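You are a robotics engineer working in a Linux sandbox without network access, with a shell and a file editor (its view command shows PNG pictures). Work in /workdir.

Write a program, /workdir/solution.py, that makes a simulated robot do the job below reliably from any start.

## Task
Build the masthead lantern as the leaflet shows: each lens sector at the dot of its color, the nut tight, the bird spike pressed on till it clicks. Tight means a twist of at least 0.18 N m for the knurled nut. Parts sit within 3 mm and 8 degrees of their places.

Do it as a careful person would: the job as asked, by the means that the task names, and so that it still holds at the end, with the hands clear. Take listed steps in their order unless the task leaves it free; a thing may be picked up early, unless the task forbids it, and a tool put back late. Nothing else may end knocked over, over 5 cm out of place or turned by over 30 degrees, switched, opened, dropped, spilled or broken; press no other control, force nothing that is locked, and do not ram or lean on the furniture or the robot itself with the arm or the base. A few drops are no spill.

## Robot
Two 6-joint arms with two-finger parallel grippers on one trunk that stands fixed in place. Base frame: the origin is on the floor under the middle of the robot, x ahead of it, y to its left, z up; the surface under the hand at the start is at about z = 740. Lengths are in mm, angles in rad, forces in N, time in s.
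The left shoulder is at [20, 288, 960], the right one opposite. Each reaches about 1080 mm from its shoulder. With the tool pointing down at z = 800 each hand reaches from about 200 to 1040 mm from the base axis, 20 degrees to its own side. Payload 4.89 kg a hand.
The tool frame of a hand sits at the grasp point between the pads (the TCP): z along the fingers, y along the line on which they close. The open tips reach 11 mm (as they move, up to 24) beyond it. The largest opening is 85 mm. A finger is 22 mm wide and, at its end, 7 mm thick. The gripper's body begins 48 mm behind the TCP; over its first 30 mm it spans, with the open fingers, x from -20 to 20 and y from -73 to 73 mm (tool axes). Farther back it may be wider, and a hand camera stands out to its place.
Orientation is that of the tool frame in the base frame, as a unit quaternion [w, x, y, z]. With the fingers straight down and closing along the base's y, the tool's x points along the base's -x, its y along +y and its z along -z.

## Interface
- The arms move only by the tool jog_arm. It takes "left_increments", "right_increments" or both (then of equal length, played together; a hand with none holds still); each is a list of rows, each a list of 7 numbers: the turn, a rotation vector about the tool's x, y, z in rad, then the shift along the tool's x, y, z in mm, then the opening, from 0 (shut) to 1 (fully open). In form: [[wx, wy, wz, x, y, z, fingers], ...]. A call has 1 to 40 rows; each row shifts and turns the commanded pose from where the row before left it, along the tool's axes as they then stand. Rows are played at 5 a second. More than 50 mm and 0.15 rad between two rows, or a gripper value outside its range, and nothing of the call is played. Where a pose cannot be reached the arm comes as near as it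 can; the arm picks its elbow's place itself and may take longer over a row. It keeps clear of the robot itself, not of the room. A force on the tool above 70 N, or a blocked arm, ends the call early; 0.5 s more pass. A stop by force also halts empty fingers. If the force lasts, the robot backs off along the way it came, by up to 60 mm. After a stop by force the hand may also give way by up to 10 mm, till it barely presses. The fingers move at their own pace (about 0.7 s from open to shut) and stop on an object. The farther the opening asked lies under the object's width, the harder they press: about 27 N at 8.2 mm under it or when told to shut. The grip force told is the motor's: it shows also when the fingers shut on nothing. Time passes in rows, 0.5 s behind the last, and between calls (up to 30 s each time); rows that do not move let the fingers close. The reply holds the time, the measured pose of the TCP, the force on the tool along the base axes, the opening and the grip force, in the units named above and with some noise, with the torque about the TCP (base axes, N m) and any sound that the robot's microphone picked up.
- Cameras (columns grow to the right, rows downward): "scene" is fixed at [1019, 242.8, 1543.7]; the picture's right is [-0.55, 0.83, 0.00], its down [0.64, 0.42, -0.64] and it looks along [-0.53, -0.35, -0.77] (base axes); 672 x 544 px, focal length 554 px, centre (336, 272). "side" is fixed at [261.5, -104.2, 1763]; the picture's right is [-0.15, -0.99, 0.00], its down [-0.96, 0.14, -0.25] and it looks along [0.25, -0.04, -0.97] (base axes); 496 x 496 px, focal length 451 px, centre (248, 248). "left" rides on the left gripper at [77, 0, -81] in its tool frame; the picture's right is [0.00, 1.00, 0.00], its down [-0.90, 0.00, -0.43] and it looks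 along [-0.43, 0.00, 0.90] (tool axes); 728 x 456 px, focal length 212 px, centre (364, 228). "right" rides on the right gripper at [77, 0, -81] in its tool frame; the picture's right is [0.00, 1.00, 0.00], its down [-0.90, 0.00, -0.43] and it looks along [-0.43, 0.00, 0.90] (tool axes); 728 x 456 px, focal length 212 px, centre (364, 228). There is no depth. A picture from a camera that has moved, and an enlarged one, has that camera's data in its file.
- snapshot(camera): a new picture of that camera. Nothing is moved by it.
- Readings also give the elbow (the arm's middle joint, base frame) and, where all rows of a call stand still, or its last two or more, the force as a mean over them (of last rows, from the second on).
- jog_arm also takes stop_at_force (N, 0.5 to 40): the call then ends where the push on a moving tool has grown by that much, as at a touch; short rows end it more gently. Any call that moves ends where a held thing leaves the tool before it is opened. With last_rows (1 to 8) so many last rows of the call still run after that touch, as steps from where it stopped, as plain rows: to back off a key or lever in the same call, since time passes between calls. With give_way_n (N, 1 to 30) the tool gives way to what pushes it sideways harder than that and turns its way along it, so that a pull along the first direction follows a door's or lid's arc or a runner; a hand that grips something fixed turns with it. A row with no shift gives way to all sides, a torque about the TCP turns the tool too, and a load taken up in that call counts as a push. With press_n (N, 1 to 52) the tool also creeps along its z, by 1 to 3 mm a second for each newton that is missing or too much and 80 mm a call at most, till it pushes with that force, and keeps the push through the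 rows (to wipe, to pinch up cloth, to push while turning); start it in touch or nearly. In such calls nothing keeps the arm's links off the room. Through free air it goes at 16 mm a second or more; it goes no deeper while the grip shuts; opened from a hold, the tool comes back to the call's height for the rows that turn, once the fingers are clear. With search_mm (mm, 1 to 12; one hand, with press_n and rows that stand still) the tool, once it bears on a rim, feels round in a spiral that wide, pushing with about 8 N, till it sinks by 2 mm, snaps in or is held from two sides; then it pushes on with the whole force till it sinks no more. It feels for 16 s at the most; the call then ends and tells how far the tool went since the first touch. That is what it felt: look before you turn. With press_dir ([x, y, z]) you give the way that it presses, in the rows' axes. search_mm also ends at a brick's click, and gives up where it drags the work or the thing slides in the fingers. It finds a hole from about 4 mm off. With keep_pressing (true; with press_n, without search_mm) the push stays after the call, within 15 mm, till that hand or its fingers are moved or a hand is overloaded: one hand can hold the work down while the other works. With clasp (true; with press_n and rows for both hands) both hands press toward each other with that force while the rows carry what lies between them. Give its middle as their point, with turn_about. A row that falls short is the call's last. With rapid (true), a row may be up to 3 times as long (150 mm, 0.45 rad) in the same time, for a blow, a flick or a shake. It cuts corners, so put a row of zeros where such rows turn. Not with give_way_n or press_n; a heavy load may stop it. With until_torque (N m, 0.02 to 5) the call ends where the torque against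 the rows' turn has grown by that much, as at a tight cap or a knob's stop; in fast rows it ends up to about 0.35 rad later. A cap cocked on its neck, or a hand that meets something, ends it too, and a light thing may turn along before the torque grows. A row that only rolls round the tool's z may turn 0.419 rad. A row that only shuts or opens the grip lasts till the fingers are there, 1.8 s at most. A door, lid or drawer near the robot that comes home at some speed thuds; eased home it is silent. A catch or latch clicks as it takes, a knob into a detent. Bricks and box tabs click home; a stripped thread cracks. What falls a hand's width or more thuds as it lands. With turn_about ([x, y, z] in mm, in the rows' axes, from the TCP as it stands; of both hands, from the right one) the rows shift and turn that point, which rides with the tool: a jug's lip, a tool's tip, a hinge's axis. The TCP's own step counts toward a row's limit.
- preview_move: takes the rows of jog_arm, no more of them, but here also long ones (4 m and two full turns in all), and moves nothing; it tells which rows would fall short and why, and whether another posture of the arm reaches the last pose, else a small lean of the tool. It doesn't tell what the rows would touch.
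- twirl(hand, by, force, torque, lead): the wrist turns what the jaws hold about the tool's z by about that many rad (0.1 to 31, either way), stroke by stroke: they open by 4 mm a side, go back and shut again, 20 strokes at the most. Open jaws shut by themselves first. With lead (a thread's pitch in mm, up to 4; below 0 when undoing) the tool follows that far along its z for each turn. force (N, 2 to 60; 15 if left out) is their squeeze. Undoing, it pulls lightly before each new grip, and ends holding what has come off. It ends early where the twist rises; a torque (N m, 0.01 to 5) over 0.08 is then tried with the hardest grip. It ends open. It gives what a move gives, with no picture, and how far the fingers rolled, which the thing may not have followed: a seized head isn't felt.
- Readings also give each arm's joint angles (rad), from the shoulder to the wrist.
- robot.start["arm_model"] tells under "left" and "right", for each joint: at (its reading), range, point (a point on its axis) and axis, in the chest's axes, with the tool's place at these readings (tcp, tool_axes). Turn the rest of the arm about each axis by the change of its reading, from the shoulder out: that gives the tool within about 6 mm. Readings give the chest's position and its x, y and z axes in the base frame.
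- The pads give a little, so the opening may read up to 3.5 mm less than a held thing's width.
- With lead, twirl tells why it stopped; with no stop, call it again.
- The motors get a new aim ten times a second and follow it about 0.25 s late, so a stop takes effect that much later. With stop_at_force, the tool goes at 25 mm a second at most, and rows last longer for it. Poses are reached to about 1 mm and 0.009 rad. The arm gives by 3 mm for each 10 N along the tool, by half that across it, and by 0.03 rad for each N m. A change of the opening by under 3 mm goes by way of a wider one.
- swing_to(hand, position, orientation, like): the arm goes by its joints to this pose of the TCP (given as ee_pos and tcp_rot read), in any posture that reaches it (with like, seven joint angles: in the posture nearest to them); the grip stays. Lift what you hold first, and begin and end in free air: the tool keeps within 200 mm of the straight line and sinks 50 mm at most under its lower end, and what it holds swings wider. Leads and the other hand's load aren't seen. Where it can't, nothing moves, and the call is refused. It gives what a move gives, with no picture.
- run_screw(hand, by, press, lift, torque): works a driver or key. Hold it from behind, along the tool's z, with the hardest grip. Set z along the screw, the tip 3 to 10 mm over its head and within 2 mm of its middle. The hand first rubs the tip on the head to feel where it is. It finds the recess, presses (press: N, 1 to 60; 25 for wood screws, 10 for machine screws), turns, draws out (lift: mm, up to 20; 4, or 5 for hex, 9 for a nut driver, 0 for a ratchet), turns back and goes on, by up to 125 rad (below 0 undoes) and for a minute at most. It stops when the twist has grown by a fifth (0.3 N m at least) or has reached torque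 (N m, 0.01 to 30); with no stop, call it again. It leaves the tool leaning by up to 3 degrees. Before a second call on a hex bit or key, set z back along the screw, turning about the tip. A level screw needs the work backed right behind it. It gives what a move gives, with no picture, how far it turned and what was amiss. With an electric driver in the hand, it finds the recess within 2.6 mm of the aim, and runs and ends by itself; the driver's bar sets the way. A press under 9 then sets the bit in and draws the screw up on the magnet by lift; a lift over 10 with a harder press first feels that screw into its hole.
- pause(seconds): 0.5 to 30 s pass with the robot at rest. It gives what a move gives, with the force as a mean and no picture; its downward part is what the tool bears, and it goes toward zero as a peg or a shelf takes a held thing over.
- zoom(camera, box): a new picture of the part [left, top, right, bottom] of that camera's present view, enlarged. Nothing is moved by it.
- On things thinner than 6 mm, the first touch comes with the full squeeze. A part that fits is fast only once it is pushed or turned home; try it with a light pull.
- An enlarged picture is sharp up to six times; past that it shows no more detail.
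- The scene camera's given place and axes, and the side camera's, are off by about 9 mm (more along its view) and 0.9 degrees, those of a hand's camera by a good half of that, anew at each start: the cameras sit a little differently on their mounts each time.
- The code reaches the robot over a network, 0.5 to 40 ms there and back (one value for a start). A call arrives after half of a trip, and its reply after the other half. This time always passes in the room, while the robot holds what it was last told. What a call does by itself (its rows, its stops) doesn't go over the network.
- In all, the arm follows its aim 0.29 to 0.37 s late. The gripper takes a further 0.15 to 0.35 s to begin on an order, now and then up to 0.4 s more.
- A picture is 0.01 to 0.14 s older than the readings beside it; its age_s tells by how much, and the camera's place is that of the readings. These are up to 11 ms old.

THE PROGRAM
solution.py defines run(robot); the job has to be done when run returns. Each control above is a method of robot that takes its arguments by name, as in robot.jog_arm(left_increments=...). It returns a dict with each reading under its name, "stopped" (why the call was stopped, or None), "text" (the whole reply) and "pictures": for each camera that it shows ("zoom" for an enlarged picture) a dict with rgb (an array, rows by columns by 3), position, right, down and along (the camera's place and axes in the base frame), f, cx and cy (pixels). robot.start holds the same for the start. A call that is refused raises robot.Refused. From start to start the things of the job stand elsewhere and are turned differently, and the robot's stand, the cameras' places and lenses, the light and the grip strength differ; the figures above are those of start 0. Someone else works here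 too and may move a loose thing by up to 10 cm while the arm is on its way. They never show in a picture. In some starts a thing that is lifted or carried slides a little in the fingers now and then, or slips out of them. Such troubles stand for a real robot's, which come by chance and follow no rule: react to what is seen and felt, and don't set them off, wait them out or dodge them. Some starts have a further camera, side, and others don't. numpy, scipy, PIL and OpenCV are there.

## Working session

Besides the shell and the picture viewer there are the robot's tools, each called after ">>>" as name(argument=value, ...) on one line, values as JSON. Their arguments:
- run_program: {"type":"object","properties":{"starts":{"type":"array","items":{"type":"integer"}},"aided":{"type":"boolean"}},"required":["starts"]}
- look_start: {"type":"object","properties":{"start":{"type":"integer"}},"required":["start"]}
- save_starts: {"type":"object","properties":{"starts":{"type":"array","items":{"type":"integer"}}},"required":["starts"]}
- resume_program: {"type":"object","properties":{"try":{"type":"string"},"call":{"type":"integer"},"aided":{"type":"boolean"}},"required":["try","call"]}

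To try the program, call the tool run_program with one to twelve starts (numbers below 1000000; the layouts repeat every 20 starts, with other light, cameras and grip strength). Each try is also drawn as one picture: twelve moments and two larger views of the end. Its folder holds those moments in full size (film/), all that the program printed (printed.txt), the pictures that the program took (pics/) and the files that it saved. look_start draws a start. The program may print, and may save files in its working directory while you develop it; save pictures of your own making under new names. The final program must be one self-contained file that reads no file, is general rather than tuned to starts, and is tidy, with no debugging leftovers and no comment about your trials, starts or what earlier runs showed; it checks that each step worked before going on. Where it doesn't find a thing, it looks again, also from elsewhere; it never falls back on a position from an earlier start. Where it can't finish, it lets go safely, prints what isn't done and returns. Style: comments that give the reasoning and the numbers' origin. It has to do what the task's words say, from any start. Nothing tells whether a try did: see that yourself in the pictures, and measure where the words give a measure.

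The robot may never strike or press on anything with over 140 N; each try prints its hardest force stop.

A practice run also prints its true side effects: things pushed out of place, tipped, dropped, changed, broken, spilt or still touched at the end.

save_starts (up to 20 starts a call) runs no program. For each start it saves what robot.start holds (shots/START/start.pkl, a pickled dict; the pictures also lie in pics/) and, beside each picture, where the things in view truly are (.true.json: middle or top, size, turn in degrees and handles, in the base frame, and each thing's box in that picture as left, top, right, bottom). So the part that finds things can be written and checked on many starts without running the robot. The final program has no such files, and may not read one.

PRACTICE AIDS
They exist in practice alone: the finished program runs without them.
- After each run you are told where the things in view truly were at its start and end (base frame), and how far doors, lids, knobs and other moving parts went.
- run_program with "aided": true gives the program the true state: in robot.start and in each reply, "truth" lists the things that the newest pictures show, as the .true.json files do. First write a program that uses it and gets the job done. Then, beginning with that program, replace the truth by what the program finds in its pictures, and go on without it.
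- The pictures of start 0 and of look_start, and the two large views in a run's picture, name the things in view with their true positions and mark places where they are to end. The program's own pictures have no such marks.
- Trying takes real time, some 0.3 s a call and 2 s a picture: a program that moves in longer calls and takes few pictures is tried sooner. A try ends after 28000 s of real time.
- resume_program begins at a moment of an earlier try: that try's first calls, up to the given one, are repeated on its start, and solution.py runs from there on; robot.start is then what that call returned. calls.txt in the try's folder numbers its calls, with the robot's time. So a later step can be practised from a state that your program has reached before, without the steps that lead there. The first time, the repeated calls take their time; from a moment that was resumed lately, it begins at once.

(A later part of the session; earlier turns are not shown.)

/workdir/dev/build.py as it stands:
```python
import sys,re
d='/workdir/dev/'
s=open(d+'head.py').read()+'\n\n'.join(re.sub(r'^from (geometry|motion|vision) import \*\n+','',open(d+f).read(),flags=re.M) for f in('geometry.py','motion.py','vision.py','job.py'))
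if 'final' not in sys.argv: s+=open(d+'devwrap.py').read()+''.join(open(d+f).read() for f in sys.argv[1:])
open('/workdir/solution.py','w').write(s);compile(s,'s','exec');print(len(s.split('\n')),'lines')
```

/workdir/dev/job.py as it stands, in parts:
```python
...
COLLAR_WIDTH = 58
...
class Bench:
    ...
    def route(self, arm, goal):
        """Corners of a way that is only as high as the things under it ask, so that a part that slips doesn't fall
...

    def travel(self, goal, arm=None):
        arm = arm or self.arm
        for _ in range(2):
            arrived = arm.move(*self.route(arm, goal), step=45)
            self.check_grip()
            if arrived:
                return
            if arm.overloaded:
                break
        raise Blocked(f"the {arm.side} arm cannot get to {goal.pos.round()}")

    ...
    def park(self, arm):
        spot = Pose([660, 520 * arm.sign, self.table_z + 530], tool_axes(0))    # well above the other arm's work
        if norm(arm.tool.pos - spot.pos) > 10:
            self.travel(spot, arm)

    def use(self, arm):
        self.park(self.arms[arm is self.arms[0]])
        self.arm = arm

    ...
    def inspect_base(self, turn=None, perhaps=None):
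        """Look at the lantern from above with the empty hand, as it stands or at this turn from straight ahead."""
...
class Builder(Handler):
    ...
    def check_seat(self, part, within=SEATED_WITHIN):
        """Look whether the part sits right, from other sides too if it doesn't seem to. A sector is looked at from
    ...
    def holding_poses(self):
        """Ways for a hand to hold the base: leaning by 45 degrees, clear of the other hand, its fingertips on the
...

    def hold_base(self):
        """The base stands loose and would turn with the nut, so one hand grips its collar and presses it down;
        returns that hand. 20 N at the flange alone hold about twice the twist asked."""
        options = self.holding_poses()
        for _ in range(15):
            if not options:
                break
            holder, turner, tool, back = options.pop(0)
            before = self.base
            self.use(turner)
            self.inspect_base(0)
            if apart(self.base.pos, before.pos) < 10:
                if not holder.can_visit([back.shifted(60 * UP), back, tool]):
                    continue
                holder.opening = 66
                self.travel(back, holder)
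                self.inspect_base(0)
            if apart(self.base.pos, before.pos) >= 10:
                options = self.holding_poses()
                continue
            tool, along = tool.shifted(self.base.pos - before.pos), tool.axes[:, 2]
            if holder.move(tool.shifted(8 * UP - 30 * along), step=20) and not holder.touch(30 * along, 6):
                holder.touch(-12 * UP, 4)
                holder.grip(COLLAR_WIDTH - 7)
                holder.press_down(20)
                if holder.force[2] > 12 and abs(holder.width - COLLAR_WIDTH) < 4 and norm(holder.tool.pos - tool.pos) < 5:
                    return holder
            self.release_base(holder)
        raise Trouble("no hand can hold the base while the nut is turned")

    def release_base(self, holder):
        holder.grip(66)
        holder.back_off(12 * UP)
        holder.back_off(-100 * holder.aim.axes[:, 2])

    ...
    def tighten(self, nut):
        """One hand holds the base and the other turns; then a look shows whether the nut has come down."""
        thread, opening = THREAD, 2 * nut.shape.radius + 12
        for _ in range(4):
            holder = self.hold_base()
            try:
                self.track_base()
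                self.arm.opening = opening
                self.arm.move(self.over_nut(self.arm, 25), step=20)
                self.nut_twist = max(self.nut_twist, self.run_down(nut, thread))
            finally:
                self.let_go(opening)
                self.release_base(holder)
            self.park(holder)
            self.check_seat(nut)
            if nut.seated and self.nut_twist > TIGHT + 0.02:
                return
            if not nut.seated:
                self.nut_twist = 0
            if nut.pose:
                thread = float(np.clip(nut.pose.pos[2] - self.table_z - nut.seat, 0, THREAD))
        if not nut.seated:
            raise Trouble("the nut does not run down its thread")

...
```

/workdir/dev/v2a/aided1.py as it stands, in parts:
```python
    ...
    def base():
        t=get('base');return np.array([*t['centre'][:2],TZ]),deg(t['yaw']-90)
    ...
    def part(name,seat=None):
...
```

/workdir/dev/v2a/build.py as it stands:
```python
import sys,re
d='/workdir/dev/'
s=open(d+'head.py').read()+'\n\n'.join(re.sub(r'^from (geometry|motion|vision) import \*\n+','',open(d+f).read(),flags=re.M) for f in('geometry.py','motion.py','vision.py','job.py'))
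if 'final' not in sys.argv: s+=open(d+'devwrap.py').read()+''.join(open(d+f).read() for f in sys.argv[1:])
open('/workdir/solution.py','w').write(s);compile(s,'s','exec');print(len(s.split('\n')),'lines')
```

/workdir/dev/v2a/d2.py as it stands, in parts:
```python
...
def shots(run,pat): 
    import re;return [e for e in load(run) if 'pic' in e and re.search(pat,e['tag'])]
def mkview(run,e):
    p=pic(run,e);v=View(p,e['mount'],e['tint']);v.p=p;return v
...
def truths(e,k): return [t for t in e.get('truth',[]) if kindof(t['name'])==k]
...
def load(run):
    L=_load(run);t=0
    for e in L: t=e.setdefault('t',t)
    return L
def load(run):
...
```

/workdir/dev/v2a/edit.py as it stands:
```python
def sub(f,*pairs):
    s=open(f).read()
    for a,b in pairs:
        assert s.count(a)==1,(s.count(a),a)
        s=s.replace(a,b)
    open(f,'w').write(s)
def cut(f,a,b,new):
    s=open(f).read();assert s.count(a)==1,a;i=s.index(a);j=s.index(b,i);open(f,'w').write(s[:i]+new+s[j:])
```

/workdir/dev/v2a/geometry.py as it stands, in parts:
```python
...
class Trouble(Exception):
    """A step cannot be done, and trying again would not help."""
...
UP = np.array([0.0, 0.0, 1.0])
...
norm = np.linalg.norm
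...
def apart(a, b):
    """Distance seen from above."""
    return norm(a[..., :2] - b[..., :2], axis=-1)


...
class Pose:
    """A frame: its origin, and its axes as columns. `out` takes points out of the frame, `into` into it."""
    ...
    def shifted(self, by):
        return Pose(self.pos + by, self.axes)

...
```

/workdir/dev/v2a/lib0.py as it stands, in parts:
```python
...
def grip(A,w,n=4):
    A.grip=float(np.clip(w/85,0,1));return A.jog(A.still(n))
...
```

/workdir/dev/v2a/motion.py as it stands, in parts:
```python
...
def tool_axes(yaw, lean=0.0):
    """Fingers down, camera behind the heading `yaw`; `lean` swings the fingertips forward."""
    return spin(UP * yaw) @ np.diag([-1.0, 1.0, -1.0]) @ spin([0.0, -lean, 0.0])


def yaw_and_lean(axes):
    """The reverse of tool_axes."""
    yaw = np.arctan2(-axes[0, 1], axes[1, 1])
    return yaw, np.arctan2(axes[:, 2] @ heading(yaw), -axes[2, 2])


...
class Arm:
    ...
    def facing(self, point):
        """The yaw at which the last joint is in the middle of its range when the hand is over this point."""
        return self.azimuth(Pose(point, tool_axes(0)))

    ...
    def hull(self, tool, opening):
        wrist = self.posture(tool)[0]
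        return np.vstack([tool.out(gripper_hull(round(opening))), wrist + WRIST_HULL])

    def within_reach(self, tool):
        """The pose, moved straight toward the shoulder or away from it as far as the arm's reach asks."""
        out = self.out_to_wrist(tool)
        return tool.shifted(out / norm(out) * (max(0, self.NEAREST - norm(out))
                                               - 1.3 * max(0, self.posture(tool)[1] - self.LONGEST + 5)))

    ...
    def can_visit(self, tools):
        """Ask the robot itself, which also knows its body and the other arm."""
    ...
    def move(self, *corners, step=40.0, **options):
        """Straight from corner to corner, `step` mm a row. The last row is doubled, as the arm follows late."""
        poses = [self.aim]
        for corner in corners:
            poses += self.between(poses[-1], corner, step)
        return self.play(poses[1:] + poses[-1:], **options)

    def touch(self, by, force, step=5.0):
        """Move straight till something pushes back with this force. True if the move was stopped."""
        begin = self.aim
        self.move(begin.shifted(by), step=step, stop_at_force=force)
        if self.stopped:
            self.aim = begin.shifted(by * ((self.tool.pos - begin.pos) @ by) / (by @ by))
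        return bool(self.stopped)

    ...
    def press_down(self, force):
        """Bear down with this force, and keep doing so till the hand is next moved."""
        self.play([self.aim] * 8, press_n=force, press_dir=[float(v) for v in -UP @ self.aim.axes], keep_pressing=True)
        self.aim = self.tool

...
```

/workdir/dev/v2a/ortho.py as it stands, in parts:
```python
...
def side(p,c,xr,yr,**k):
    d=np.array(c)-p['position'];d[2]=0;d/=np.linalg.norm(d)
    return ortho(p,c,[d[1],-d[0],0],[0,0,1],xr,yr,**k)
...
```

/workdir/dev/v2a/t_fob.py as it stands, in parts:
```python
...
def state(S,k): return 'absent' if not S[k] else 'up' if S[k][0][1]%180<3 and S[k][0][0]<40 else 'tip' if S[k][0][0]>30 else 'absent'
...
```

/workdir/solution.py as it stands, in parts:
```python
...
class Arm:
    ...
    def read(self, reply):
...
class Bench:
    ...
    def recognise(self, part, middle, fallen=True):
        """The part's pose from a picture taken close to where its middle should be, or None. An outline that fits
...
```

View /workdir/runs/042_start3/film.png

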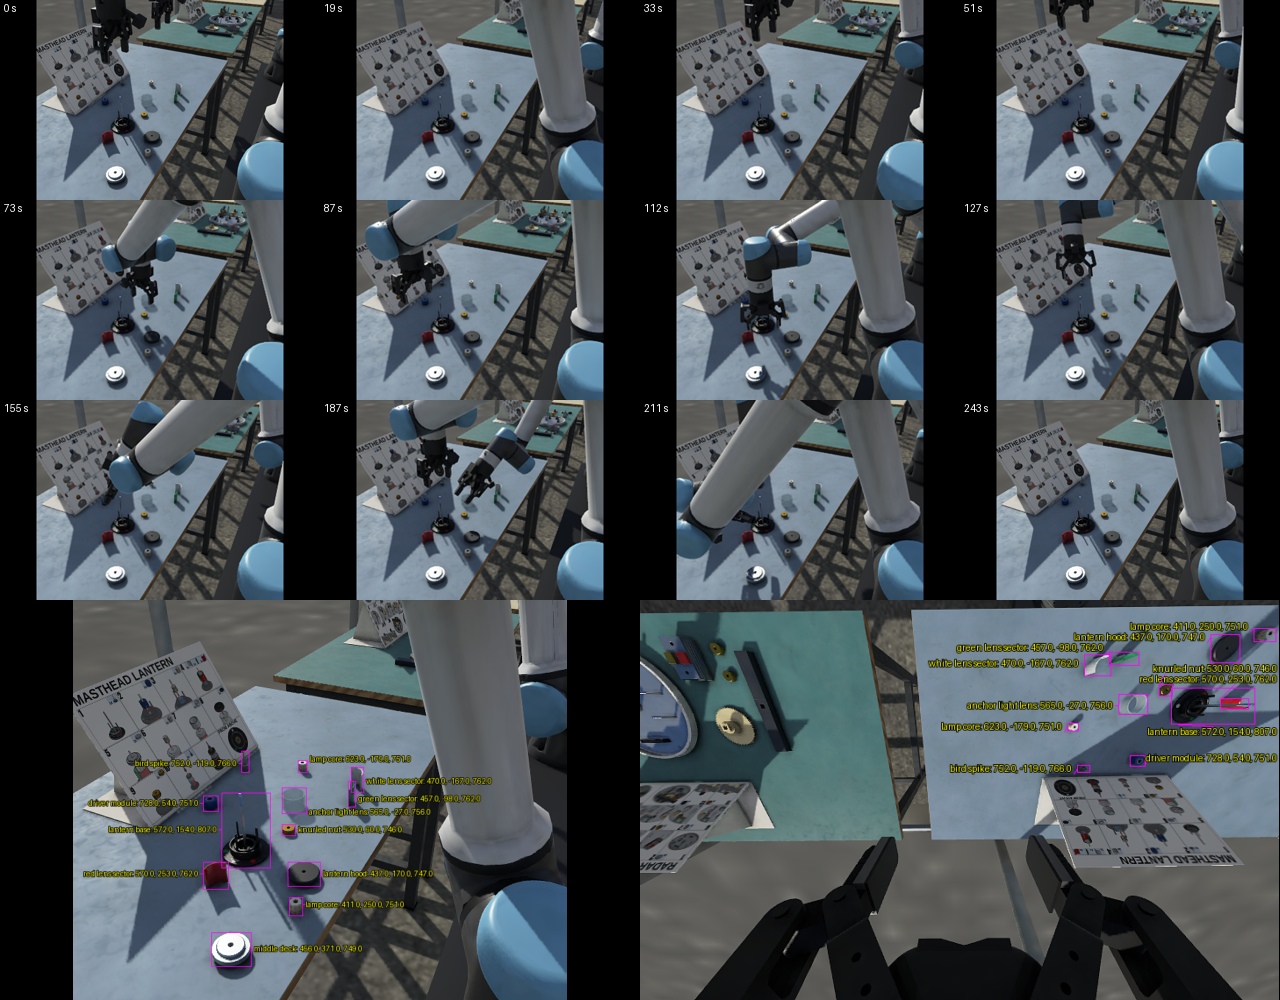

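```bash
cd /workdir/dev; cat > e51.py <<'EOF'
from edit import *
sub('job.py',
('''    def travel(self, goal, arm=None):
''','''    def passes(self, arm, goal):
        """Whether the way there keeps 20 mm from the other hand, for when that one is not parked."""
        other = self.arms[arm is self.arms[0]]
        points = cKDTree(other.hull(other.tool, other.opening))
        return all(points.query(arm.hull(tool, arm.opening))[0].min() > 20 for tool in self.route(arm, goal))

    def travel(self, goal, arm=None):
'''))
cut('job.py','    def hold_base(','    def release_base(','''    def hold_base(self):
        """The base stands loose and would turn with the nut, so one hand grips its collar and presses it down;
        returns that hand. 20 N at the flange alone hold about twice the twist asked."""
        options = self.holding_poses()
        for _ in range(20):
            if not options:
                break
            holder, turner, tool, back = options.pop(0)
            before, holder.opening = self.base, 66
            self.use(turner)
            self.inspect_base(0)
            if apart(self.base.pos, before.pos) < 10:
                if not (self.passes(holder, back) and holder.can_visit([back.shifted(60 * UP), back, tool])):
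                    continue
                try:
                    self.travel(back, holder)
                except Blocked:
                    continue
                self.inspect_base(0)
            if apart(self.base.pos, before.pos) >= 10:
                options = self.holding_poses()
                continue
            tool, along = tool.shifted(self.base.pos - before.pos), tool.axes[:, 2]
            if holder.move(tool.shifted(8 * UP - 30 * along), step=20) and not holder.touch(30 * along, 6):
                holder.touch(-12 * UP, 4)
                holder.grip(COLLAR_WIDTH - 7)
                if abs(holder.width - COLLAR_WIDTH) < 4:
                    holder.press_down(20)
                    if holder.force[2] > 10 and norm(holder.tool.pos - tool.pos) < 6:
                        return holder
            self.release_base(holder)
        raise Trouble("no hand can hold the base while the nut is turned")

''')
sub('job.py',
('''            self.park(holder)
            self.check_seat(nut)
''','''            self.inspect_base(0)        # here the turning hand was when the other one came in past it
            self.park(holder)
            self.check_seat(nut)
'''))
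EOF
python e51.py; cat > t_pass.py <<'EOF'
from d2 import *
import pickle,glob
class R: pass
for n in (3,6,19,7):
    f=glob.glob(f'/workdir/shots/{n}/start.pkl')
    r=R();r.start=pickle.load(open(f[0],'rb'));B=Builder(r)
    for b in ((571,155),(285,187),(669,-20),(484,-179),(355,136),(750,100),(260,-100)):
        B.base=Pose([*b,740])
        for p in B.parts[:-1]: p.seated=True
        out=[]
        for h,t,tool,back in B.holding_poses():
            h.aim=h.tool=Pose([660,520*h.sign,1270],tool_axes(0));h.opening=66;t.opening=85
            t.aim=t.tool=t.within_reach(Pose(B.base.pos+205*UP,tool_axes(t.facing(B.base.pos))))
            pts=cKDTree(t.hull(t.tool,85))
            d=min(pts.query(h.hull(x,66))[0].min() for x in B.route(h,back))
            out.append(f"{h.side[0]}{np.degrees(yaw_and_lean(tool.axes)[0]):.0f}:{d:.0f}")
        print(n,b,' '.join(out[:20]))
    break
EOF
python t_pass.py; (time python fake.py) 2>&1 | tail -25
```

```text
3 (571, 155) l-60:50 r60:53 l-45:40 r45:55 r75:55 l-75:52 l-90:58 l-30:31 r30:62 r90:53 r15:54 r105:55 l-105:67 l-15:12 l-0:3 r-0:24 r120:61 l-120:82 l15:1 l-135:87
3 (285, 187) r60:53 r45:53 r75:53 r30:38 r90:53 r15:22 r105:57 r-0:3 r120:66 l-120:89 l15:1 l-135:85 r135:80 r-15:2 l30:0 l-150:77 r150:86 r-30:1 l45:0 r165:87
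3 (669, -20) l-60:53 r60:54 l-45:53 r45:53 r75:53 l-75:53 l-90:53 l-30:58 r30:56 r90:54 r15:56 r105:59 l-105:58 l-15:60 l-0:37 r-0:38 r120:70 l-120:67 l15:14 l-135:81
3 (484, -179) l-60:53 r60:44 l-45:55 r75:55 l-75:55 l-90:53 l-30:62 r90:61 r105:71 l-105:55 l-15:42 l-0:17 r120:84 l-120:61 l15:4 l-135:73 r135:88 r-15:1 l30:2 l-150:84
3 (355, 136) r60:54 r45:53 r75:53 l-90:65 r30:40 r90:53 r15:24 r105:59 l-105:79 l-0:1 r-0:6 r120:69 l-120:86 l15:1 l-135:88 r135:82 r-15:2 l30:1 l-150:83 r150:88
3 (750, 100) l-60:55 r60:53 l-45:53 r45:55 r75:55 l-75:53 l-90:54 l-30:55 r30:62 r90:53 r15:56 r105:55 l-105:60 l-15:60 l-0:50 r-0:47 r120:61 l-120:72 l15:21 r-15:19
3 (260, -100) l-60:48 l-45:51 l-75:53 l-90:57 l-30:31 l-105:67 l-15:9 l-0:2 r-0:1 r120:88 l-120:81 l15:1 l-135:87 r135:86 r-15:1 l30:1 l-150:87 r150:80 r-30:1 l45:1
0 [ 440. -131.] r r r r r r r r r r no hand can hold the base while the nut is turned rows 2757 2s 
1 [554. 111.] r r r r r r r r l l no hand can hold the base while the nut is turned rows 2975 12s 
2 [ 455. -189.] r r r r r r r l l l no hand can hold the base while the nut is turned rows 2960 14s 
3 [571. 155.] r r r(red) l(green) l l l l l l no hand can hold the base while the nut is turned rows 2960 10s 
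4 [348.  14.] r r r r r r r r r r no hand can hold the base while the nut is turned rows 2354 11s 
5 [508. -64.] r r r r r r r r r r no hand can hold the base while the nut is turned rows 2890 10s 
6 [285. 187.] r r r r r r r r r r no hand can hold the base while the nut is turned rows 2889 5s 
7 [ 484. -179.] r r r r r r r r r r no hand can hold the base while the nut is turned rows 2789 9s 
8 [508.  44.] r r r r(green) r r r r l l no hand can hold the base while the nut is turned rows 2942 13s 
9 [538. -13.] r r r r r r r r r r no hand can hold the base while the nut is turned rows 2891 11s 
10 [625. 303.] l l l l r* l l l l l l no hand can hold the base while the nut is turned rows 2265 10s 
11 [526. -40.] r r r r r r r r r r no hand can hold the base while the nut is turned rows 2917 11s 
12 [303. -25.] r r r r l l l l l(hood) l no hand can hold the base while the nut is turned rows 2609 10s 
13 [645. -71.] r r r r r r r r r r no hand can hold the base while the nut is turned rows 3046 12s 
14 [418. 109.] r r r r l l l l l l no hand can hold the base while the nut is turned rows 2773 9s 
15 [581.  29.] r r r r r r r r r r no hand can hold the base while the nut is turned rows 2809 14s 
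16 [495. 263.] l r r r l l l l l l no hand can hold the base while the nut is turned rows 3049 13s 
17 [544. 173.] r r l l l l l l l l no hand can hold the base while the nut is turned rows 3040 13s 
18 [515. 174.] r r r r r r r r r r no hand can hold the base while the nut is turned rows 2776 12s 
19 [669. -20.] r r r r r* r r r r r r no hand can hold the base while the nut is turned rows 2874 2s 

real	1m43.100s
user	2m59.371s
sys	0m23.145s
```

```bash
cd /workdir/dev; cat fake.py
```

```text
import sys,pickle,json,glob,time,traceback
sys.path.insert(0,'/workdir/dev')
import job
from job import *
np.set_printoptions(precision=1,suppress=True,linewidth=170)
def kindof(name):
    for k in SHAPES:
        if k in name.split(): return k
class Fake:
    class Refused(Exception): pass
    def __init__(s,n):
        s.start=pickle.load(open(f'/workdir/shots/{n}/start.pkl','rb'));s.state=dict(s.start);s.rows=0;s.b=None;s.worst=99
    def jog_arm(s,**k):
        side='left' if 'left_increments' in k else 'right';rows=k[side+'_increments'];assert len(rows)<=40
        w,x,y,z=s.state[side+'_tcp_rot'];P=Pose(s.state[side+'_ee_pos'],Rotation.from_quat([x,y,z,w]).as_matrix());arm=s.b.arms[side=='right']
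        for r in rows:
            assert (norm(r[:3])<=.15 or norm(r[:2])+norm(r[3:6])==0 and abs(r[2])<=.419) and norm(r[3:6])<=50,r
            P=P@Pose(r[3:6],spin(r[:3]));s.rows+=1
            _,st,roll=arm.posture(P)
            if st>812 or abs(roll)>3 or norm(arm.out_to_wrist(P))<275 and s.rows>60: s.bad.add((side,int(st/10)*10,round(roll),int(norm(arm.out_to_wrist(P))/10)*10))
        x,y,z,w=Rotation.from_matrix(P.axes).as_quat();op=rows[-1][6]*85;sq=op==0 or bool(s.b.held) or s.part.kind=='nut' and op==21.5 or s.part.sector and abs(op+4.5-s.part.width(arm.tool.inverse()@s.part.pose))<.01
        s.state.update({side+'_tcp_rot':[w,x,y,z],side+'_ee_pos':P.pos+[0,0,4*('press_n' in k)],side+'_width':s.part.width((arm.tool.inverse()@s.part.pose) if not s.b.held else s.b.hold)-1 if sq else op,side+'_finger_force':20*sq,'stopped':None,side+'_force':[0,0,20],side+'_torque':[0,0,.3]});return s.state
    def twirl(s,**k): return dict(s.state,stopped='torque asked')
    def preview_move(s,**k):
        rows=list(k.values())[0]
        if len(rows)>40 or sum(norm(r[3:6]) for r in rows)>4000 or sum(norm(r[:3]) for r in rows)>12.5: s.bad.add('preview')
        return dict(text='every row')
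def setup(n):
    R=Fake(n);R.bad=set();B=Builder(R);R.b=B;T=[]
    for f in glob.glob(f'/workdir/shots/{n}/**/*.true.json',recursive=True):
        j=json.load(open(f));j=j if isinstance(j,list) else list(j.values())[-1]
        T+=[t for t in j if all(t['centre']!=u['centre'] for u in T)]
    for t in T:
        k=kindof(t['name']);c=np.array(t['centre'])
        if t['name']=='leaflet':
            nn=heading(deg(t['yaw']+90));e=np.cross(UP,nn)
            B.leaflet=np.array([(*(c+nn*(d-96)+e*s)[:2],12,740+min(20+1.7*d,250)) for s in range(-210,211,20) for d in range(10,200,20)]);continue
        ax=spin(UP*deg(t['yaw']-90*(k=='base'))*(k in DOTS or k=='base'));p=c-ax@SHAPES[k].middle;p[2]=740
        if k=='base': B.base=Pose(p,ax)
        else: next(q for q in B.parts if q.kind==k and q.pose is None).pose=Pose(p,ax)
    sp=np.array([(x,y,740.) for x in range(380,800,30) for y in range(-400,400,30)]);B.free_spots=sp[apart(sp[:,None],B.leaflet).min(1)>75] if len(B.leaflet) else sp
    B.view=lambda *a:None;B.track_base=lambda *a:True;B.measure_hold=lambda:None
    def cs(part,slack=0): B.inspect_base();part.sector and B.tuck(part);part.seated=True;part.pose=B.base@part.place
    B.check_seat=cs
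    def recog(part,middle,fallen=True):
        return part.pose
    lg=B.let_go
    def let_go(op):
        part=B.held
        if part:
            P=B.arm.tool@B.hold
            if part.tilt(P)<.5: P=Pose([*P.pos[:2],740],spin(UP*P.yaw)) if P.axes[2,2]>0 else Pose([*(P.out(UP*part.shape.height))[:2],740],spin(UP*P.yaw))
            part.pose=P
        lg(op)
    B.let_go=let_go
    B.recognise=recog;job.print=lambda *a:None
    plan=B.plan;R.out=[]
    def p2(part):
        o=plan(part);R.out.append(B.arm.side[0]+('' if o[3]==MOUNT else '*')+(f'({part.kind})' if B.room(B.arm,o[0],o[1],B.obstacles(part))<6 else ''));return o
    B.plan=p2
    return R,B
def one(n):
    R,B=setup(n);t0=time.time()
    try:
        for part in B.parts:
            R.part=part
            if part.pose is None: R.out.append('?');continue
            while not part.seated: B.advance(part)
            if part.kind=='nut': B.tighten(part)
            if part.kind=='spike': B.press_home(part);B.withdraw()
    except Trouble as e: R.out.append(str(e))
    return f"{n} {B.base.pos[:2]} {' '.join(R.out)} rows {R.rows} {time.time()-t0:.0f}s {R.bad or ''}"
if __name__=='__main__':
    from multiprocessing import Pool
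    with Pool(2) as p:
        for l in p.imap(one,range(20)): print(l[:230])
```

```bash
cd /workdir/dev; python - <<'EOF'
s=open('fake.py').read()
s=s.replace("side+'_torque':[0,0,.3]});return s.state","side+'_torque':[0,0,.3]})\n        if abs(op-51)<.01 and not s.b.held: s.state[side+'_width']=58\n        return s.state")
open('fake.py','w').write(s)
EOF
sed -i 's/range(20)): print/(3,6,7,10,12,19)): print/' fake.py; python fake.py; sed -i 's/(3,6,7,10,12,19)): print/range(20)): print/' fake.py
python build.py final; cd ..; awk 'length>120{print FILENAME": "FNR}' solution.py; grep -n -i "twirl\|debug\|truth\|open(" solution.py; python -m pyflakes solution.py 2>&1 | head; sed -n 1,30p solution.py; cp solution.py dev/final_v2.py
```

```text
3 [571. 155.] r r r(red) l(green) l l l l l l r rows 2047 6s 
6 [285. 187.] r r r r r r r r r r l rows 2085 3s 
7 [ 484. -179.] r r r r r r r r r r r rows 1951 6s 
10 [625. 303.] l l l l r* l l l l l l l rows 2249 8s 
12 [303. -25.] r r r r l l l l l(hood) l r rows 2185 6s 
19 [669. -20.] r r r r r* r r r r r r r rows 2090 1s 
1862 lines
python3.13: No module named pyflakes
"""Build the masthead lantern.

The two hand cameras do all the seeing. They survey the table, are calibrated on the three dots of the lantern's base,
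and then measure every part before it is gripped, again in the fingers, and again where it was put. The program keeps
a picture of the table in mind and always does the next thing that the first unfinished step asks for, so a part that
has been moved, has slipped or has toppled is simply found again, stood up if need be, and brought back.

Lengths are in mm, angles in rad and forces in N, in the robot's base frame unless said otherwise. The sizes of the
parts and of the gripper were measured from pictures and by touch.
"""
from contextlib import suppress
from dataclasses import dataclass
from functools import cache
from itertools import islice, product

import cv2
import numpy as np
from scipy.optimize import least_squares
from scipy.spatial import cKDTree
from scipy.spatial.transform import Rotation


class Trouble(Exception):
    """A step cannot be done, and trying again would not help."""


class Blocked(Trouble):
    """An arm did not get where it was sent."""
```

```bash
cd /workdir/dev; cat > t_rec.py <<'EOF'
from d2 import *
import pickle,time,ast,builtins,re
src=open('/workdir/solution.py').read();tree=ast.parse(src)
defined=set(dir(builtins))
for n in ast.walk(tree):
    if isinstance(n,(ast.FunctionDef,ast.ClassDef)): defined.add(n.name)
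    if isinstance(n,ast.Name) and isinstance(n.ctx,ast.Store): defined.add(n.id)
    if isinstance(n,ast.arg): defined.add(n.arg)
    if isinstance(n,ast.alias): defined.add(n.asname or n.name)
    if isinstance(n,ast.ExceptHandler) and n.name: defined.add(n.name)
print('undefined',{n.id for n in ast.walk(tree) if isinstance(n,ast.Name)}-defined)
print('unused',[d for d in defined-set(dir(builtins)) if len(re.findall(r'\b'+re.escape(d)+r'\b',src))==1])
class R: pass
r=R();r.start=pickle.load(open('/workdir/shots/3/start.pkl','rb'));B=Builder(r);B.base=Pose([2000,0,740])
n=0
for run in ('041_start19','041_start2034','041_start8','041_start6'):
    for e in shots(run,'recogni'):
        kind=e['tag'].split(':')[0]
        if 'look_cl' not in e['tag'] and n%5: n+=1;continue
        n+=1
        v=mkview(run,e);B.view=lambda *a:v;part=next(p for p in B.parts if p.kind==kind);t=time.time()
        p=B.recognise(part,None,'look_cl' in e['tag'])
        print(run,e['pic']['file'],kind,p and p.out(part.shape.middle).round(1),p and round(p.axes[2,2],2),[(x['centre'],x['tilt']) for x in truths(e,kind)],round(time.time()-t,1))
EOF
python t_rec.py
```

```text
undefined set()
unused ['__post_init__', '__matmul__']
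041_start19 i035.jpg driver [513.  272.1 751. ] 1.0 [([512.0, 272.0, 751.0], 0)] 0.0
041_start19 i045.jpg red [454.7 114.  746.4] 0.0 [([455.0, 114.0, 746.0], 90)] 1.1
041_start2034 i039.jpg core [484.1 253.9 751. ] 1.0 [([485.0, 254.0, 751.0], 0), ([366.0, -219.0, 751.0], 0)] 0.1
041_start2034 i054.jpg white [ 250.3 -262.2  762. ] 1.0 [([251.0, -262.0, 762.0], 0)] 0.6
041_start2034 i055.jpg white [510.3  -9.5 762. ] 1.0 [([511.0, -9.0, 762.0], 0)] 0.6
041_start2034 i056.jpg white [510.3  -8.6 762. ] 1.0 [([511.0, -9.0, 762.0], 0)] 0.1
041_start2034 i079.jpg nut [357.5 -67.  745.5] 1.0 [([358.0, -66.0, 746.0], 0)] 0.0
041_start8 i049.jpg green [290.9 -77.8 762. ] 1.0 [([291.0, -77.0, 762.0], 0)] 0.1
041_start8 i058.jpg green [436.   26.1 746.4] 0.0 [([436.0, 26.0, 746.0], 90)] 0.6
041_start8 i059.jpg green [436.   26.2 746.4] 0.0 [([436.0, 26.0, 746.0], 90)] 0.6
041_start8 i060.jpg green [360.4  -8.8 762. ] 1.0 [([360.0, -8.0, 762.0], 0)] 0.6
041_start8 i068.jpg white [ 292.7 -136.   762. ] 1.0 [([292.0, -136.0, 762.0], 0)] 0.1
041_start8 i092.jpg nut [ 602.3 -136.8  745.5] 1.0 [([602.0, -137.0, 746.0], 0)] 0.0
041_start6 i039.jpg red [479.5 212.4 762. ] 1.0 [([480.0, 213.0, 762.0], 0)] 0.6
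041_start6 i040.jpg red [570.8 -39.  762. ] 1.0 [([571.0, -39.0, 762.0], 0)] 0.6
041_start6 i041.jpg red [571.  -39.6 762. ] 1.0 [([571.0, -39.0, 762.0], 0)] 0.6
041_start6 i042.jpg red [419.2  49.8 762. ] 1.0 [([419.0, 50.0, 762.0], 0)] 0.6
041_start6 i043.jpg red [419.3  49.4 762. ] 1.0 [([419.0, 50.0, 762.0], 0)] 0.6
041_start6 i044.jpg red [420.2  80.6 762. ] 1.0 [([420.0, 80.0, 762.0], 0)] 0.6
041_start6 i045.jpg red [419.9  80.5 762. ] 1.0 [([420.0, 80.0, 762.0], 0)] 0.1
041_start6 i072.jpg anchor [354.4 -49.3 756.5] 1.0 [([354.0, -50.0, 756.0], 0)] 0.1
```

>>> run_program(starts=[7140,8161,9182,10203,11224,12245])

```text
start 7140: the program ran to its end; ended at 684 s after 408 calls; force stops 0; side effects: none; picture: runs/043_start7140/film.png
truly, at the start (base frame, mm): lantern base middle [440.0, -131.0, 807.0], turned -121.0 degrees; red lens sector middle [575.0, -56.0, 762.0], turned 0.0 degrees; green lens sector middle [428.0, -286.0, 762.0], turned -151.0 degrees; white lens sector middle [579.0, -371.0, 762.0], turned -25.0 degrees; driver module middle [708.0, 95.0, 751.0], turned 16.0 degrees; lamp core middle [453.0, 218.0, 751.0], turned 71.0 degrees; lamp core middle [442.0, -4.0, 751.0], turned -146.0 degrees; middle deck middle [533.0, 281.0, 749.0], turned -105.0 degrees; anchor light lens middle [656.0, -245.0, 756.0], turned 105.0 degrees; lantern hood middle [659.0, -43.0, 747.0], turned 102.0 degrees; knurled nut middle [598.0, -131.0, 746.0], turned -155.0 degrees; bird spike middle [540.0, -258.0, 766.0], turned 109.0 degrees; leaflet middle [909.0, -27.0, 873.0], turned -89.0 degrees
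truly, at the end (base frame, mm): lantern base middle [440.0, -132.0, 807.0], turned -126.0 degrees; red lens sector middle [422.0, -139.0, 778.0], turned -160.0 degrees; green lens sector middle [441.0, -112.0, 778.0], turned 88.0 degrees; white lens sector middle [456.0, -142.0, 778.0], turned -34.0 degrees; driver module middle [441.0, -132.0, 761.0], turned -2.0 degrees; lamp core middle [441.0, -132.0, 783.0], turned 42.0 degrees; lamp core middle [441.0, -132.0, 825.0], turned -165.0 degrees; middle deck middle [441.0, -132.0, 804.0], turned -137.0 degrees; anchor light lens middle [441.0, -132.0, 825.0], turned 115.0 degrees; lantern hood middle [441.0, -132.0, 844.0], turned 93.0 degrees; knurled nut middle [440.0, -132.0, 856.0], turned 105.0 degrees; bird spike middle [440.0, -132.0, 891.0], turned 125.0 degrees
The lantern is built and the bird spike is on. The nut withstood 0.27 N m.

start 8161: the program ran to its end; ended at 777 s after 485 calls; force stops 0; side effects: none; picture: runs/043_start8161/film.png
truly, at the start (base frame, mm): lantern base middle [554.0, 111.0, 807.0], turned -66.0 degrees; red lens sector middle [466.0, 214.0, 762.0], turned 172.0 degrees; green lens sector middle [394.0, -62.0, 762.0], turned 71.0 degrees; white lens sector middle [515.0, -84.0, 762.0], turned 61.0 degrees; driver module middle [422.0, 21.0, 751.0], turned 57.0 degrees; lamp core middle [525.0, -7.0, 751.0], turned -78.0 degrees; lamp core middle [363.0, -273.0, 751.0], turned -32.0 degrees; middle deck middle [454.0, 302.0, 749.0], turned 57.0 degrees; anchor light lens middle [552.0, -173.0, 756.0], turned 105.0 degrees; lantern hood middle [642.0, 333.0, 747.0], turned 97.0 degrees; knurled nut middle [680.0, -35.0, 746.0], turned -27.0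 degrees; bird spike middle [679.0, 41.0, 766.0], turned -65.0 degrees; leaflet middle [849.0, 76.0, 873.0], turned -99.0 degrees
truly, at the end (base frame, mm): lantern base middle [554.0, 108.0, 807.0], turned -68.0 degrees; red lens sector middle [551.0, 88.0, 778.0], turned -101.0 degrees; green lens sector middle [538.0, 118.0, 778.0], turned 146.0 degrees; white lens sector middle [571.0, 114.0, 778.0], turned 22.0 degrees; driver module middle [554.0, 108.0, 761.0], turned 48.0 degrees; lamp core middle [554.0, 108.0, 783.0], turned -78.0 degrees; lamp core middle [555.0, 108.0, 825.0], turned -4.0 degrees; middle deck middle [555.0, 108.0, 804.0], turned 36.0 degrees; anchor light lens middle [555.0, 107.0, 825.0], turned 120.0 degrees; lantern hood middle [555.0, 108.0, 844.0], turned 61.0 degrees; knurled nut middle [554.0, 108.0, 856.0], turned -99.0 degrees; bird spike middle [554.0, 108.0, 891.0], turned -56.0 degrees
The lantern is built and the bird spike is on. The nut withstood 0.21 N m.

start 9182: the program ran to its end; ended at 714 s after 415 calls; force stops 0; side effects: none; picture: runs/043_start9182/film.png
truly, at the start (base frame, mm): lantern base middle [455.0, -189.0, 807.0], turned 160.0 degrees; red lens sector middle [247.0, -98.0, 762.0], turned 171.0 degrees; green lens sector middle [352.0, -190.0, 762.0], turned -2.0 degrees; white lens sector middle [343.0, -285.0, 762.0], turned -3.0 degrees; driver module middle [289.0, -149.0, 751.0], turned 2.0 degrees; lamp core middle [340.0, 191.0, 751.0], turned -22.0 degrees; lamp core middle [468.0, -276.0, 751.0], turned 99.0 degrees; middle deck middle [375.0, 90.0, 749.0], turned -135.0 degrees; anchor light lens middle [272.0, -285.0, 756.0], turned -126.0 degrees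; lantern hood middle [599.0, 79.0, 747.0], turned 122.0 degrees; knurled nut middle [564.0, -255.0, 746.0], turned -127.0 degrees; bird spike middle [622.0, -319.0, 766.0], turned 9.0 degrees; leaflet middle [760.0, -37.0, 873.0], turned -91.0 degrees
truly, at the end (base frame, mm): lantern base middle [455.0, -190.0, 807.0], turned 159.0 degrees; red lens sector middle [444.0, -174.0, 778.0], turned 124.0 degrees; green lens sector middle [474.0, -186.0, 778.0], turned 13.0 degrees; white lens sector middle [449.0, -207.0, 778.0], turned -109.0 degrees; driver module middle [455.0, -190.0, 761.0], turned 24.0 degrees; lamp core middle [455.0, -190.0, 783.0], turned -54.0 degrees; lamp core middle [455.0, -190.0, 825.0], turned 151.0 degrees; middle deck middle [455.0, -190.0, 804.0], turned -170.0 degrees; anchor light lens middle [455.0, -190.0, 825.0], turned -115.0 degrees; lantern hood middle [455.0, -190.0, 844.0], turned 89.0 degrees; knurled nut middle [455.0, -190.0, 856.0], turned 168.0 degrees; bird spike middle [455.0, -190.0, 891.0], turned 26.0 degrees
The lantern is built and the bird spike is on. The nut withstood 0.27 N m.

start 10203: the program ran to its end; ended at 741 s after 422 calls; force stops 0; side effects: none; picture: runs/043_start10203/film.png
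truly, at the start (base frame, mm): lantern base middle [571.0, 155.0, 807.0], turned 177.0 degrees; red lens sector middle [570.0, 253.0, 762.0], turned -36.0 degrees; green lens sector middle [457.0, -98.0, 762.0], turned -164.0 degrees; white lens sector middle [470.0, -167.0, 762.0], turned -127.0 degrees; driver module middle [728.0, 54.0, 751.0], turned -116.0 degrees; lamp core middle [411.0, 250.0, 751.0], turned 25.0 degrees; lamp core middle [623.0, -179.0, 751.0], turned 179.0 degrees; middle deck middle [456.0, 371.0, 749.0], turned 4.0 degrees; anchor light lens middle [565.0, -27.0, 756.0], turned 171.0 degrees; lantern hood middle [437.0, 170.0, 747.0], turned 97.0 degrees; knurled nut middle [530.0, 60.0, 746.0], turned 21.0 degrees; bird spike middle [752.0, -119.0, 766.0], turned -117.0 degrees
truly, at the end (base frame, mm): lantern base middle [571.0, 152.0, 807.0], turned 176.0 degrees; red lens sector middle [556.0, 164.0, 778.0], turned 143.0 degrees; green lens sector middle [589.0, 162.0, 778.0], turned 28.0 degrees; white lens sector middle [571.0, 135.0, 778.0], turned -94.0 degrees; driver module middle [571.0, 152.0, 761.0], turned -96.0 degrees; lamp core middle [572.0, 153.0, 783.0], turned 5.0 degrees; lamp core middle [571.0, 152.0, 825.0], turned -163.0 degrees; middle deck middle [572.0, 153.0, 804.0], turned -27.0 degrees; anchor light lens middle [572.0, 153.0, 825.0], turned -177.0 degrees; lantern hood middle [571.0, 153.0, 844.0], turned 93.0 degrees; knurled nut middle [571.0, 152.0, 856.0], turned -10.0 degrees; bird spike middle [571.0, 152.0, 891.0], turned -76.0 degrees
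The lantern is built and the bird spike is on. The nut withstood 0.31 N m.

start 11224: the program ran to its end; ended at 1481 s after 921 calls; force stops 0; side effects: none; picture: runs/043_start11224/film.png
truly, at the start (base frame, mm): lantern base middle [348.0, 14.0, 807.0], turned -26.0 degrees; red lens sector middle [300.0, 270.0, 762.0], turned -122.0 degrees; green lens sector middle [447.0, 42.0, 762.0], turned 67.0 degrees; white lens sector middle [391.0, -312.0, 762.0], turned 39.0 degrees; driver module middle [332.0, 191.0, 751.0], turned 51.0 degrees; lamp core middle [508.0, 21.0, 751.0], turned -54.0 degrees; lamp core middle [289.0, -186.0, 751.0], turned 132.0 degrees; middle deck middle [434.0, 294.0, 749.0], turned 12.0 degrees; anchor light lens middle [384.0, -204.0, 756.0], turned -138.0 degrees; lantern hood middle [528.0, 122.0, 747.0], turned -40.0 degrees; knurled nut middle [550.0, -120.0, 746.0], turned -15.0 degrees; bird spike middle [414.0, -89.0, 766.0], turned 4.0 degrees; leaflet middle [703.0, -71.0, 873.0], turned -87.0 degrees
truly, at the end (base frame, mm): lantern base middle [349.0, 0.0, 807.0], turned -23.0 degrees; red lens sector middle [360.0, -16.0, 778.0], turned -57.0 degrees; green lens sector middle [330.0, -3.0, 778.0], turned -170.0 degrees; white lens sector middle [357.0, 17.0, 778.0], turned 67.0 degrees; driver module middle [349.0, 0.0, 761.0], turned 38.0 degrees; lamp core middle [349.0, 0.0, 783.0], turned -10.0 degrees; lamp core middle [350.0, 1.0, 825.0], turned 153.0 degrees; middle deck middle [350.0, 1.0, 804.0], turned 1.0 degrees; anchor light lens middle [350.0, 0.0, 825.0], turned -112.0 degrees; lantern hood middle [350.0, 0.0, 844.0], turned -30.0 degrees; knurled nut middle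 [349.0, 1.0, 856.0], turned 26.0 degrees; bird spike middle [349.0, 0.0, 891.0], turned 46.0 degrees
The knurled nut slipped from the fingers.
The lantern is built and the bird spike is on. The nut withstood 0.04 N m.
Not done: the nut is not tight enough, as the pads slide round it.

start 12245: the program ran to its end; ended at 877 s after 530 calls; force stops 0; side effects: none; picture: runs/043_start12245/film.png
truly, at the start (base frame, mm): lantern base middle [508.0, -64.0, 807.0], turned -12.0 degrees; red lens sector middle [468.0, 103.0, 762.0], turned 67.0 degrees; green lens sector middle [536.0, -150.0, 762.0], turned 67.0 degrees; white lens sector middle [403.0, -370.0, 762.0], turned 144.0 degrees; driver module middle [641.0, -90.0, 751.0], turned 70.0 degrees; lamp core middle [649.0, 146.0, 751.0], turned -61.0 degrees; lamp core middle [635.0, 63.0, 751.0], turned -31.0 degrees; middle deck middle [568.0, 148.0, 749.0], turned 72.0 degrees; anchor light lens middle [677.0, -196.0, 756.0], turned 55.0 degrees; lantern hood middle [388.0, 65.0, 747.0], turned 93.0 degrees; knurled nut middle [693.0, -30.0, 746.0], turned 54.0 degrees; bird spike middle [667.0, -302.0, 766.0], turned 109.0 degrees; leaflet middle [867.0, 79.0, 873.0], turned -102.0 degrees
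truly, at the end (base frame, mm): lantern base middle [508.0, -66.0, 807.0], turned -13.0 degrees; red lens sector middle [522.0, -81.0, 778.0], turned -47.0 degrees; green lens sector middle [490.0, -74.0, 778.0], turned -158.0 degrees; white lens sector middle [513.0, -49.0, 778.0], turned 76.0 degrees; driver module middle [508.0, -66.0, 761.0], turned 61.0 degrees; lamp core middle [508.0, -66.0, 783.0], turned -74.0 degrees; lamp core middle [508.0, -66.0, 825.0], turned -51.0 degrees; middle deck middle [508.0, -66.0, 804.0], turned 52.0 degrees; anchor light lens middle [509.0, -66.0, 825.0], turned 90.0 degrees; lantern hood middle [508.0, -66.0, 844.0], turned 58.0 degrees; knurled nut middle [508.0, -66.0, 856.0], turned -5.0 degrees; bird spike middle [508.0, -66.0, 891.0], turned 136.0 degrees
The lantern is built and the bird spike is on. The nut withstood 0.26 N m.
```

```bash
cd /workdir/runs/043_start11224; ls; ls pics | wc -l; cat printed.txt; head -c 600 calls.txt; echo; awk 'NR>300' calls.txt | cut -c1-170 | head -150; ls -la --time-style=full-iso ../043_*/film.png; ls -la --time-style=full-iso pics | awk '{print $7,$9}' | grep png | tail -32
```

```text
calls.txt
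film
film.png
pics
printed.txt
solution.py
228
The knurled nut slipped from the fingers.
The lantern is built and the bird spike is on. The nut withstood 0.04 N m.
Not done: the nut is not tight enough, as the pads slide round it.
1 4.3 s jog_arm
2 8.4 s jog_arm
3 8.5 s zoom
4 11.4 s jog_arm
5 11.4 s zoom
6 14.3 s jog_arm
7 14.3 s zoom
8 17.7 s jog_arm
9 17.7 s zoom
10 20.6 s jog_arm
11 20.6 s zoom
12 23.4 s jog_arm
13 23.4 s zoom
14 27.4 s jog_arm
15 32.3 s jog_arm
16 32.4 s zoom
17 35.3 s jog_arm
18 35.3 s zoom
19 38.2 s jog_arm
20 38.3 s zoom
21 41.6 s jog_arm
22 41.6 s zoom
23 44.5 s jog_arm
24 44.5 s zoom
25 47.3 s jog_arm
26 47.3 s zoom
27 49.5 s preview_move
28 53.7 s jog_arm
29 53.7 s zoom
30 54.0 s preview_move
31 56.9 s jog_arm
32 57.0 s zoom
33 57.3 s preview_move
34 61.2 s jog_arm
35 61.3 s zoom
36 61.6 s pr
301 515.4 s jog_arm
302 515.5 s zoom
303 518.4 s jog_arm
304 518.4 s zoom
305 521.8 s jog_arm
306 521.8 s zoom
307 522.3 s preview_move
308 525.2 s jog_arm
309 525.3 s zoom
310 528.2 s jog_arm
311 529.7 s jog_arm
312 531.2 s jog_arm
313 532.7 s jog_arm
314 533.8 s jog_arm
315 535.7 s jog_arm
316 538.9 s jog_arm
317 539.0 s zoom
318 539.4 s zoom
319 540.8 s jog_arm
320 542.3 s jog_arm
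321 543.8 s jog_arm
322 545.2 s jog_arm
323 547.4 s jog_arm
324 548.8 s jog_arm
325 550.3 s jog_arm
326 552.0 s jog_arm
327 552.1 s zoom
328 554.7 s jog_arm
329 554.7 s zoom
330 555.2 s preview_move
331 561.6 s jog_arm
332 563.1 s jog_arm
333 563.2 s zoom
334 565.3 s jog_arm
335 567.4 s jog_arm
336 568.8 s jog_arm
337 571.1 s jog_arm
338 573.5 s jog_arm
339 573.5 s zoom
340 575.4 s jog_arm
341 577.4 s jog_arm
342 579.3 s jog_arm
343 581.2 s jog_arm
344 582.7 s jog_arm
345 584.4 s jog_arm
346 587.2 s jog_arm
347 588.8 s jog_arm
348 591.6 s jog_arm
349 593.3 s jog_arm
350 596.2 s jog_arm
351 597.9 s jog_arm
352 600.8 s jog_arm
353 602.5 s jog_arm
354 605.4 s jog_arm
355 607.1 s jog_arm
356 610.0 s jog_arm
357 611.7 s jog_arm
358 614.8 s jog_arm
359 616.5 s jog_arm
360 619.4 s jog_arm
361 621.1 s jog_arm
362 624.0 s jog_arm
363 625.7 s jog_arm
364 628.6 s jog_arm
365 630.3 s jog_arm
366 633.2 s jog_arm
367 634.9 s jog_arm
368 637.8 s jog_arm
369 639.5 s jog_arm
370 642.4 s jog_arm
371 643.9 s jog_arm
372 646.8 s jog_arm
373 648.5 s jog_arm
374 651.3 s jog_arm
375 653.0 s jog_arm
376 655.9 s jog_arm
377 658.3 s jog_arm
378 661.2 s jog_arm
379 662.9 s jog_arm
380 665.8 s jog_arm
381 667.5 s jog_arm
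382 670.4 s jog_arm
383 672.1 s jog_arm
384 675.0 s jog_arm
385 676.9 s jog_arm
386 677.8 s jog_arm
387 678.7 s jog_arm
388 679.6 s jog_arm
389 680.5 s jog_arm
390 681.4 s jog_arm
391 682.2 s jog_arm
392 683.1 s jog_arm
393 684.0 s jog_arm
394 684.9 s jog_arm
395 685.8 s jog_arm
396 686.7 s jog_arm
397 687.6 s jog_arm
398 688.5 s jog_arm
399 689.4 s jog_arm
400 690.3 s jog_arm
401 691.2 s jog_arm
402 692.9 s jog_arm
403 694.4 s jog_arm
404 696.5 s jog_arm
405 699.4 s jog_arm
406 701.1 s jog_arm
407 704.0 s jog_arm
408 705.9 s jog_arm
409 708.8 s jog_arm
410 710.5 s jog_arm
411 713.4 s jog_arm
412 715.3 s jog_arm
413 716.2 s jog_arm
414 717.1 s jog_arm
415 718.0 s jog_arm
416 718.9 s jog_arm
417 719.8 s jog_arm
418 720.7 s jog_arm
419 721.6 s jog_arm
420 722.5 s jog_arm
421 723.4 s jog_arm
422 724.2 s jog_arm
423 725.1 s jog_arm
424 726.0 s jog_arm
425 726.9 s jog_arm
426 727.8 s jog_arm
427 728.7 s jog_arm
428 729.6 s jog_arm
429 731.1 s jog_arm
430 732.6 s jog_arm
431 734.3 s jog_arm
432 737.2 s jog_arm
433 738.9 s jog_arm
434 741.8 s jog_arm
435 743.5 s jog_arm
436 746.4 s jog_arm
437 748.7 s jog_arm
438 751.6 s jog_arm
439 753.3 s jog_arm
440 754.2 s jog_arm
441 755.1 s jog_arm
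442 756.0 s jog_arm
443 756.9 s jog_arm
444 757.8 s jog_arm
445 758.7 s jog_arm
446 759.6 s jog_arm
447 760.5 s jog_arm
448 761.4 s jog_arm
449 762.3 s jog_arm
450 763.2 s jog_arm
-rw-r--r-- 1 agent agent 1403762 1970-01-01 00:00:00.000000000 +0000 ../043_start10203/film.png
-rw-r--r-- 1 agent agent 1333312 1970-01-01 00:00:00.000000000 +0000 ../043_start11224/film.png
-rw-r--r-- 1 agent agent 1311875 1970-01-01 00:00:00.000000000 +0000 ../043_start12245/film.png
-rw-r--r-- 1 agent agent 1152540 1970-01-01 00:00:00.000000000 +0000 ../043_start7140/film.png
-rw-r--r-- 1 agent agent 1384924 1970-01-01 00:00:00.000000000 +0000 ../043_start8161/film.png
-rw-r--r-- 1 agent agent 1357404 1970-01-01 00:00:00.000000000 +0000 ../043_start9182/film.png
00:00:00.000000000 342_zoom.png
00:00:00.000000000 344_zoom.png
00:00:00.000000000 346_zoom.png
00:00:00.000000000 349_zoom.png
00:00:00.000000000 352_zoom.png
00:00:00.000000000 360_zoom.png
00:00:00.000000000 361_zoom.png
00:00:00.000000000 371_zoom.png
00:00:00.000000000 373_zoom.png
00:00:00.000000000 377_zoom.png
00:00:00.000000000 383_zoom.png
00:00:00.000000000 541_zoom.png
00:00:00.000000000 544_zoom.png
00:00:00.000000000 546_zoom.png
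00:00:00.000000000 550_zoom.png
00:00:00.000000000 557_zoom.png
00:00:00.000000000 682_zoom.png
00:00:00.000000000 686_zoom.png
00:00:00.000000000 688_zoom.png
00:00:00.000000000 692_zoom.png
00:00:00.000000000 698_zoom.png
00:00:00.000000000 820_zoom.png
00:00:00.000000000 823_zoom.png
00:00:00.000000000 825_zoom.png
00:00:00.000000000 829_zoom.png
00:00:00.000000000 835_zoom.png
00:00:00.000000000 959_zoom.png
00:00:00.000000000 962_zoom.png
00:00:00.000000000 965_zoom.png
00:00:00.000000000 974_zoom.png
00:00:00.000000000 975_zoom.png
00:00:00.000000000 982_zoom.png
```

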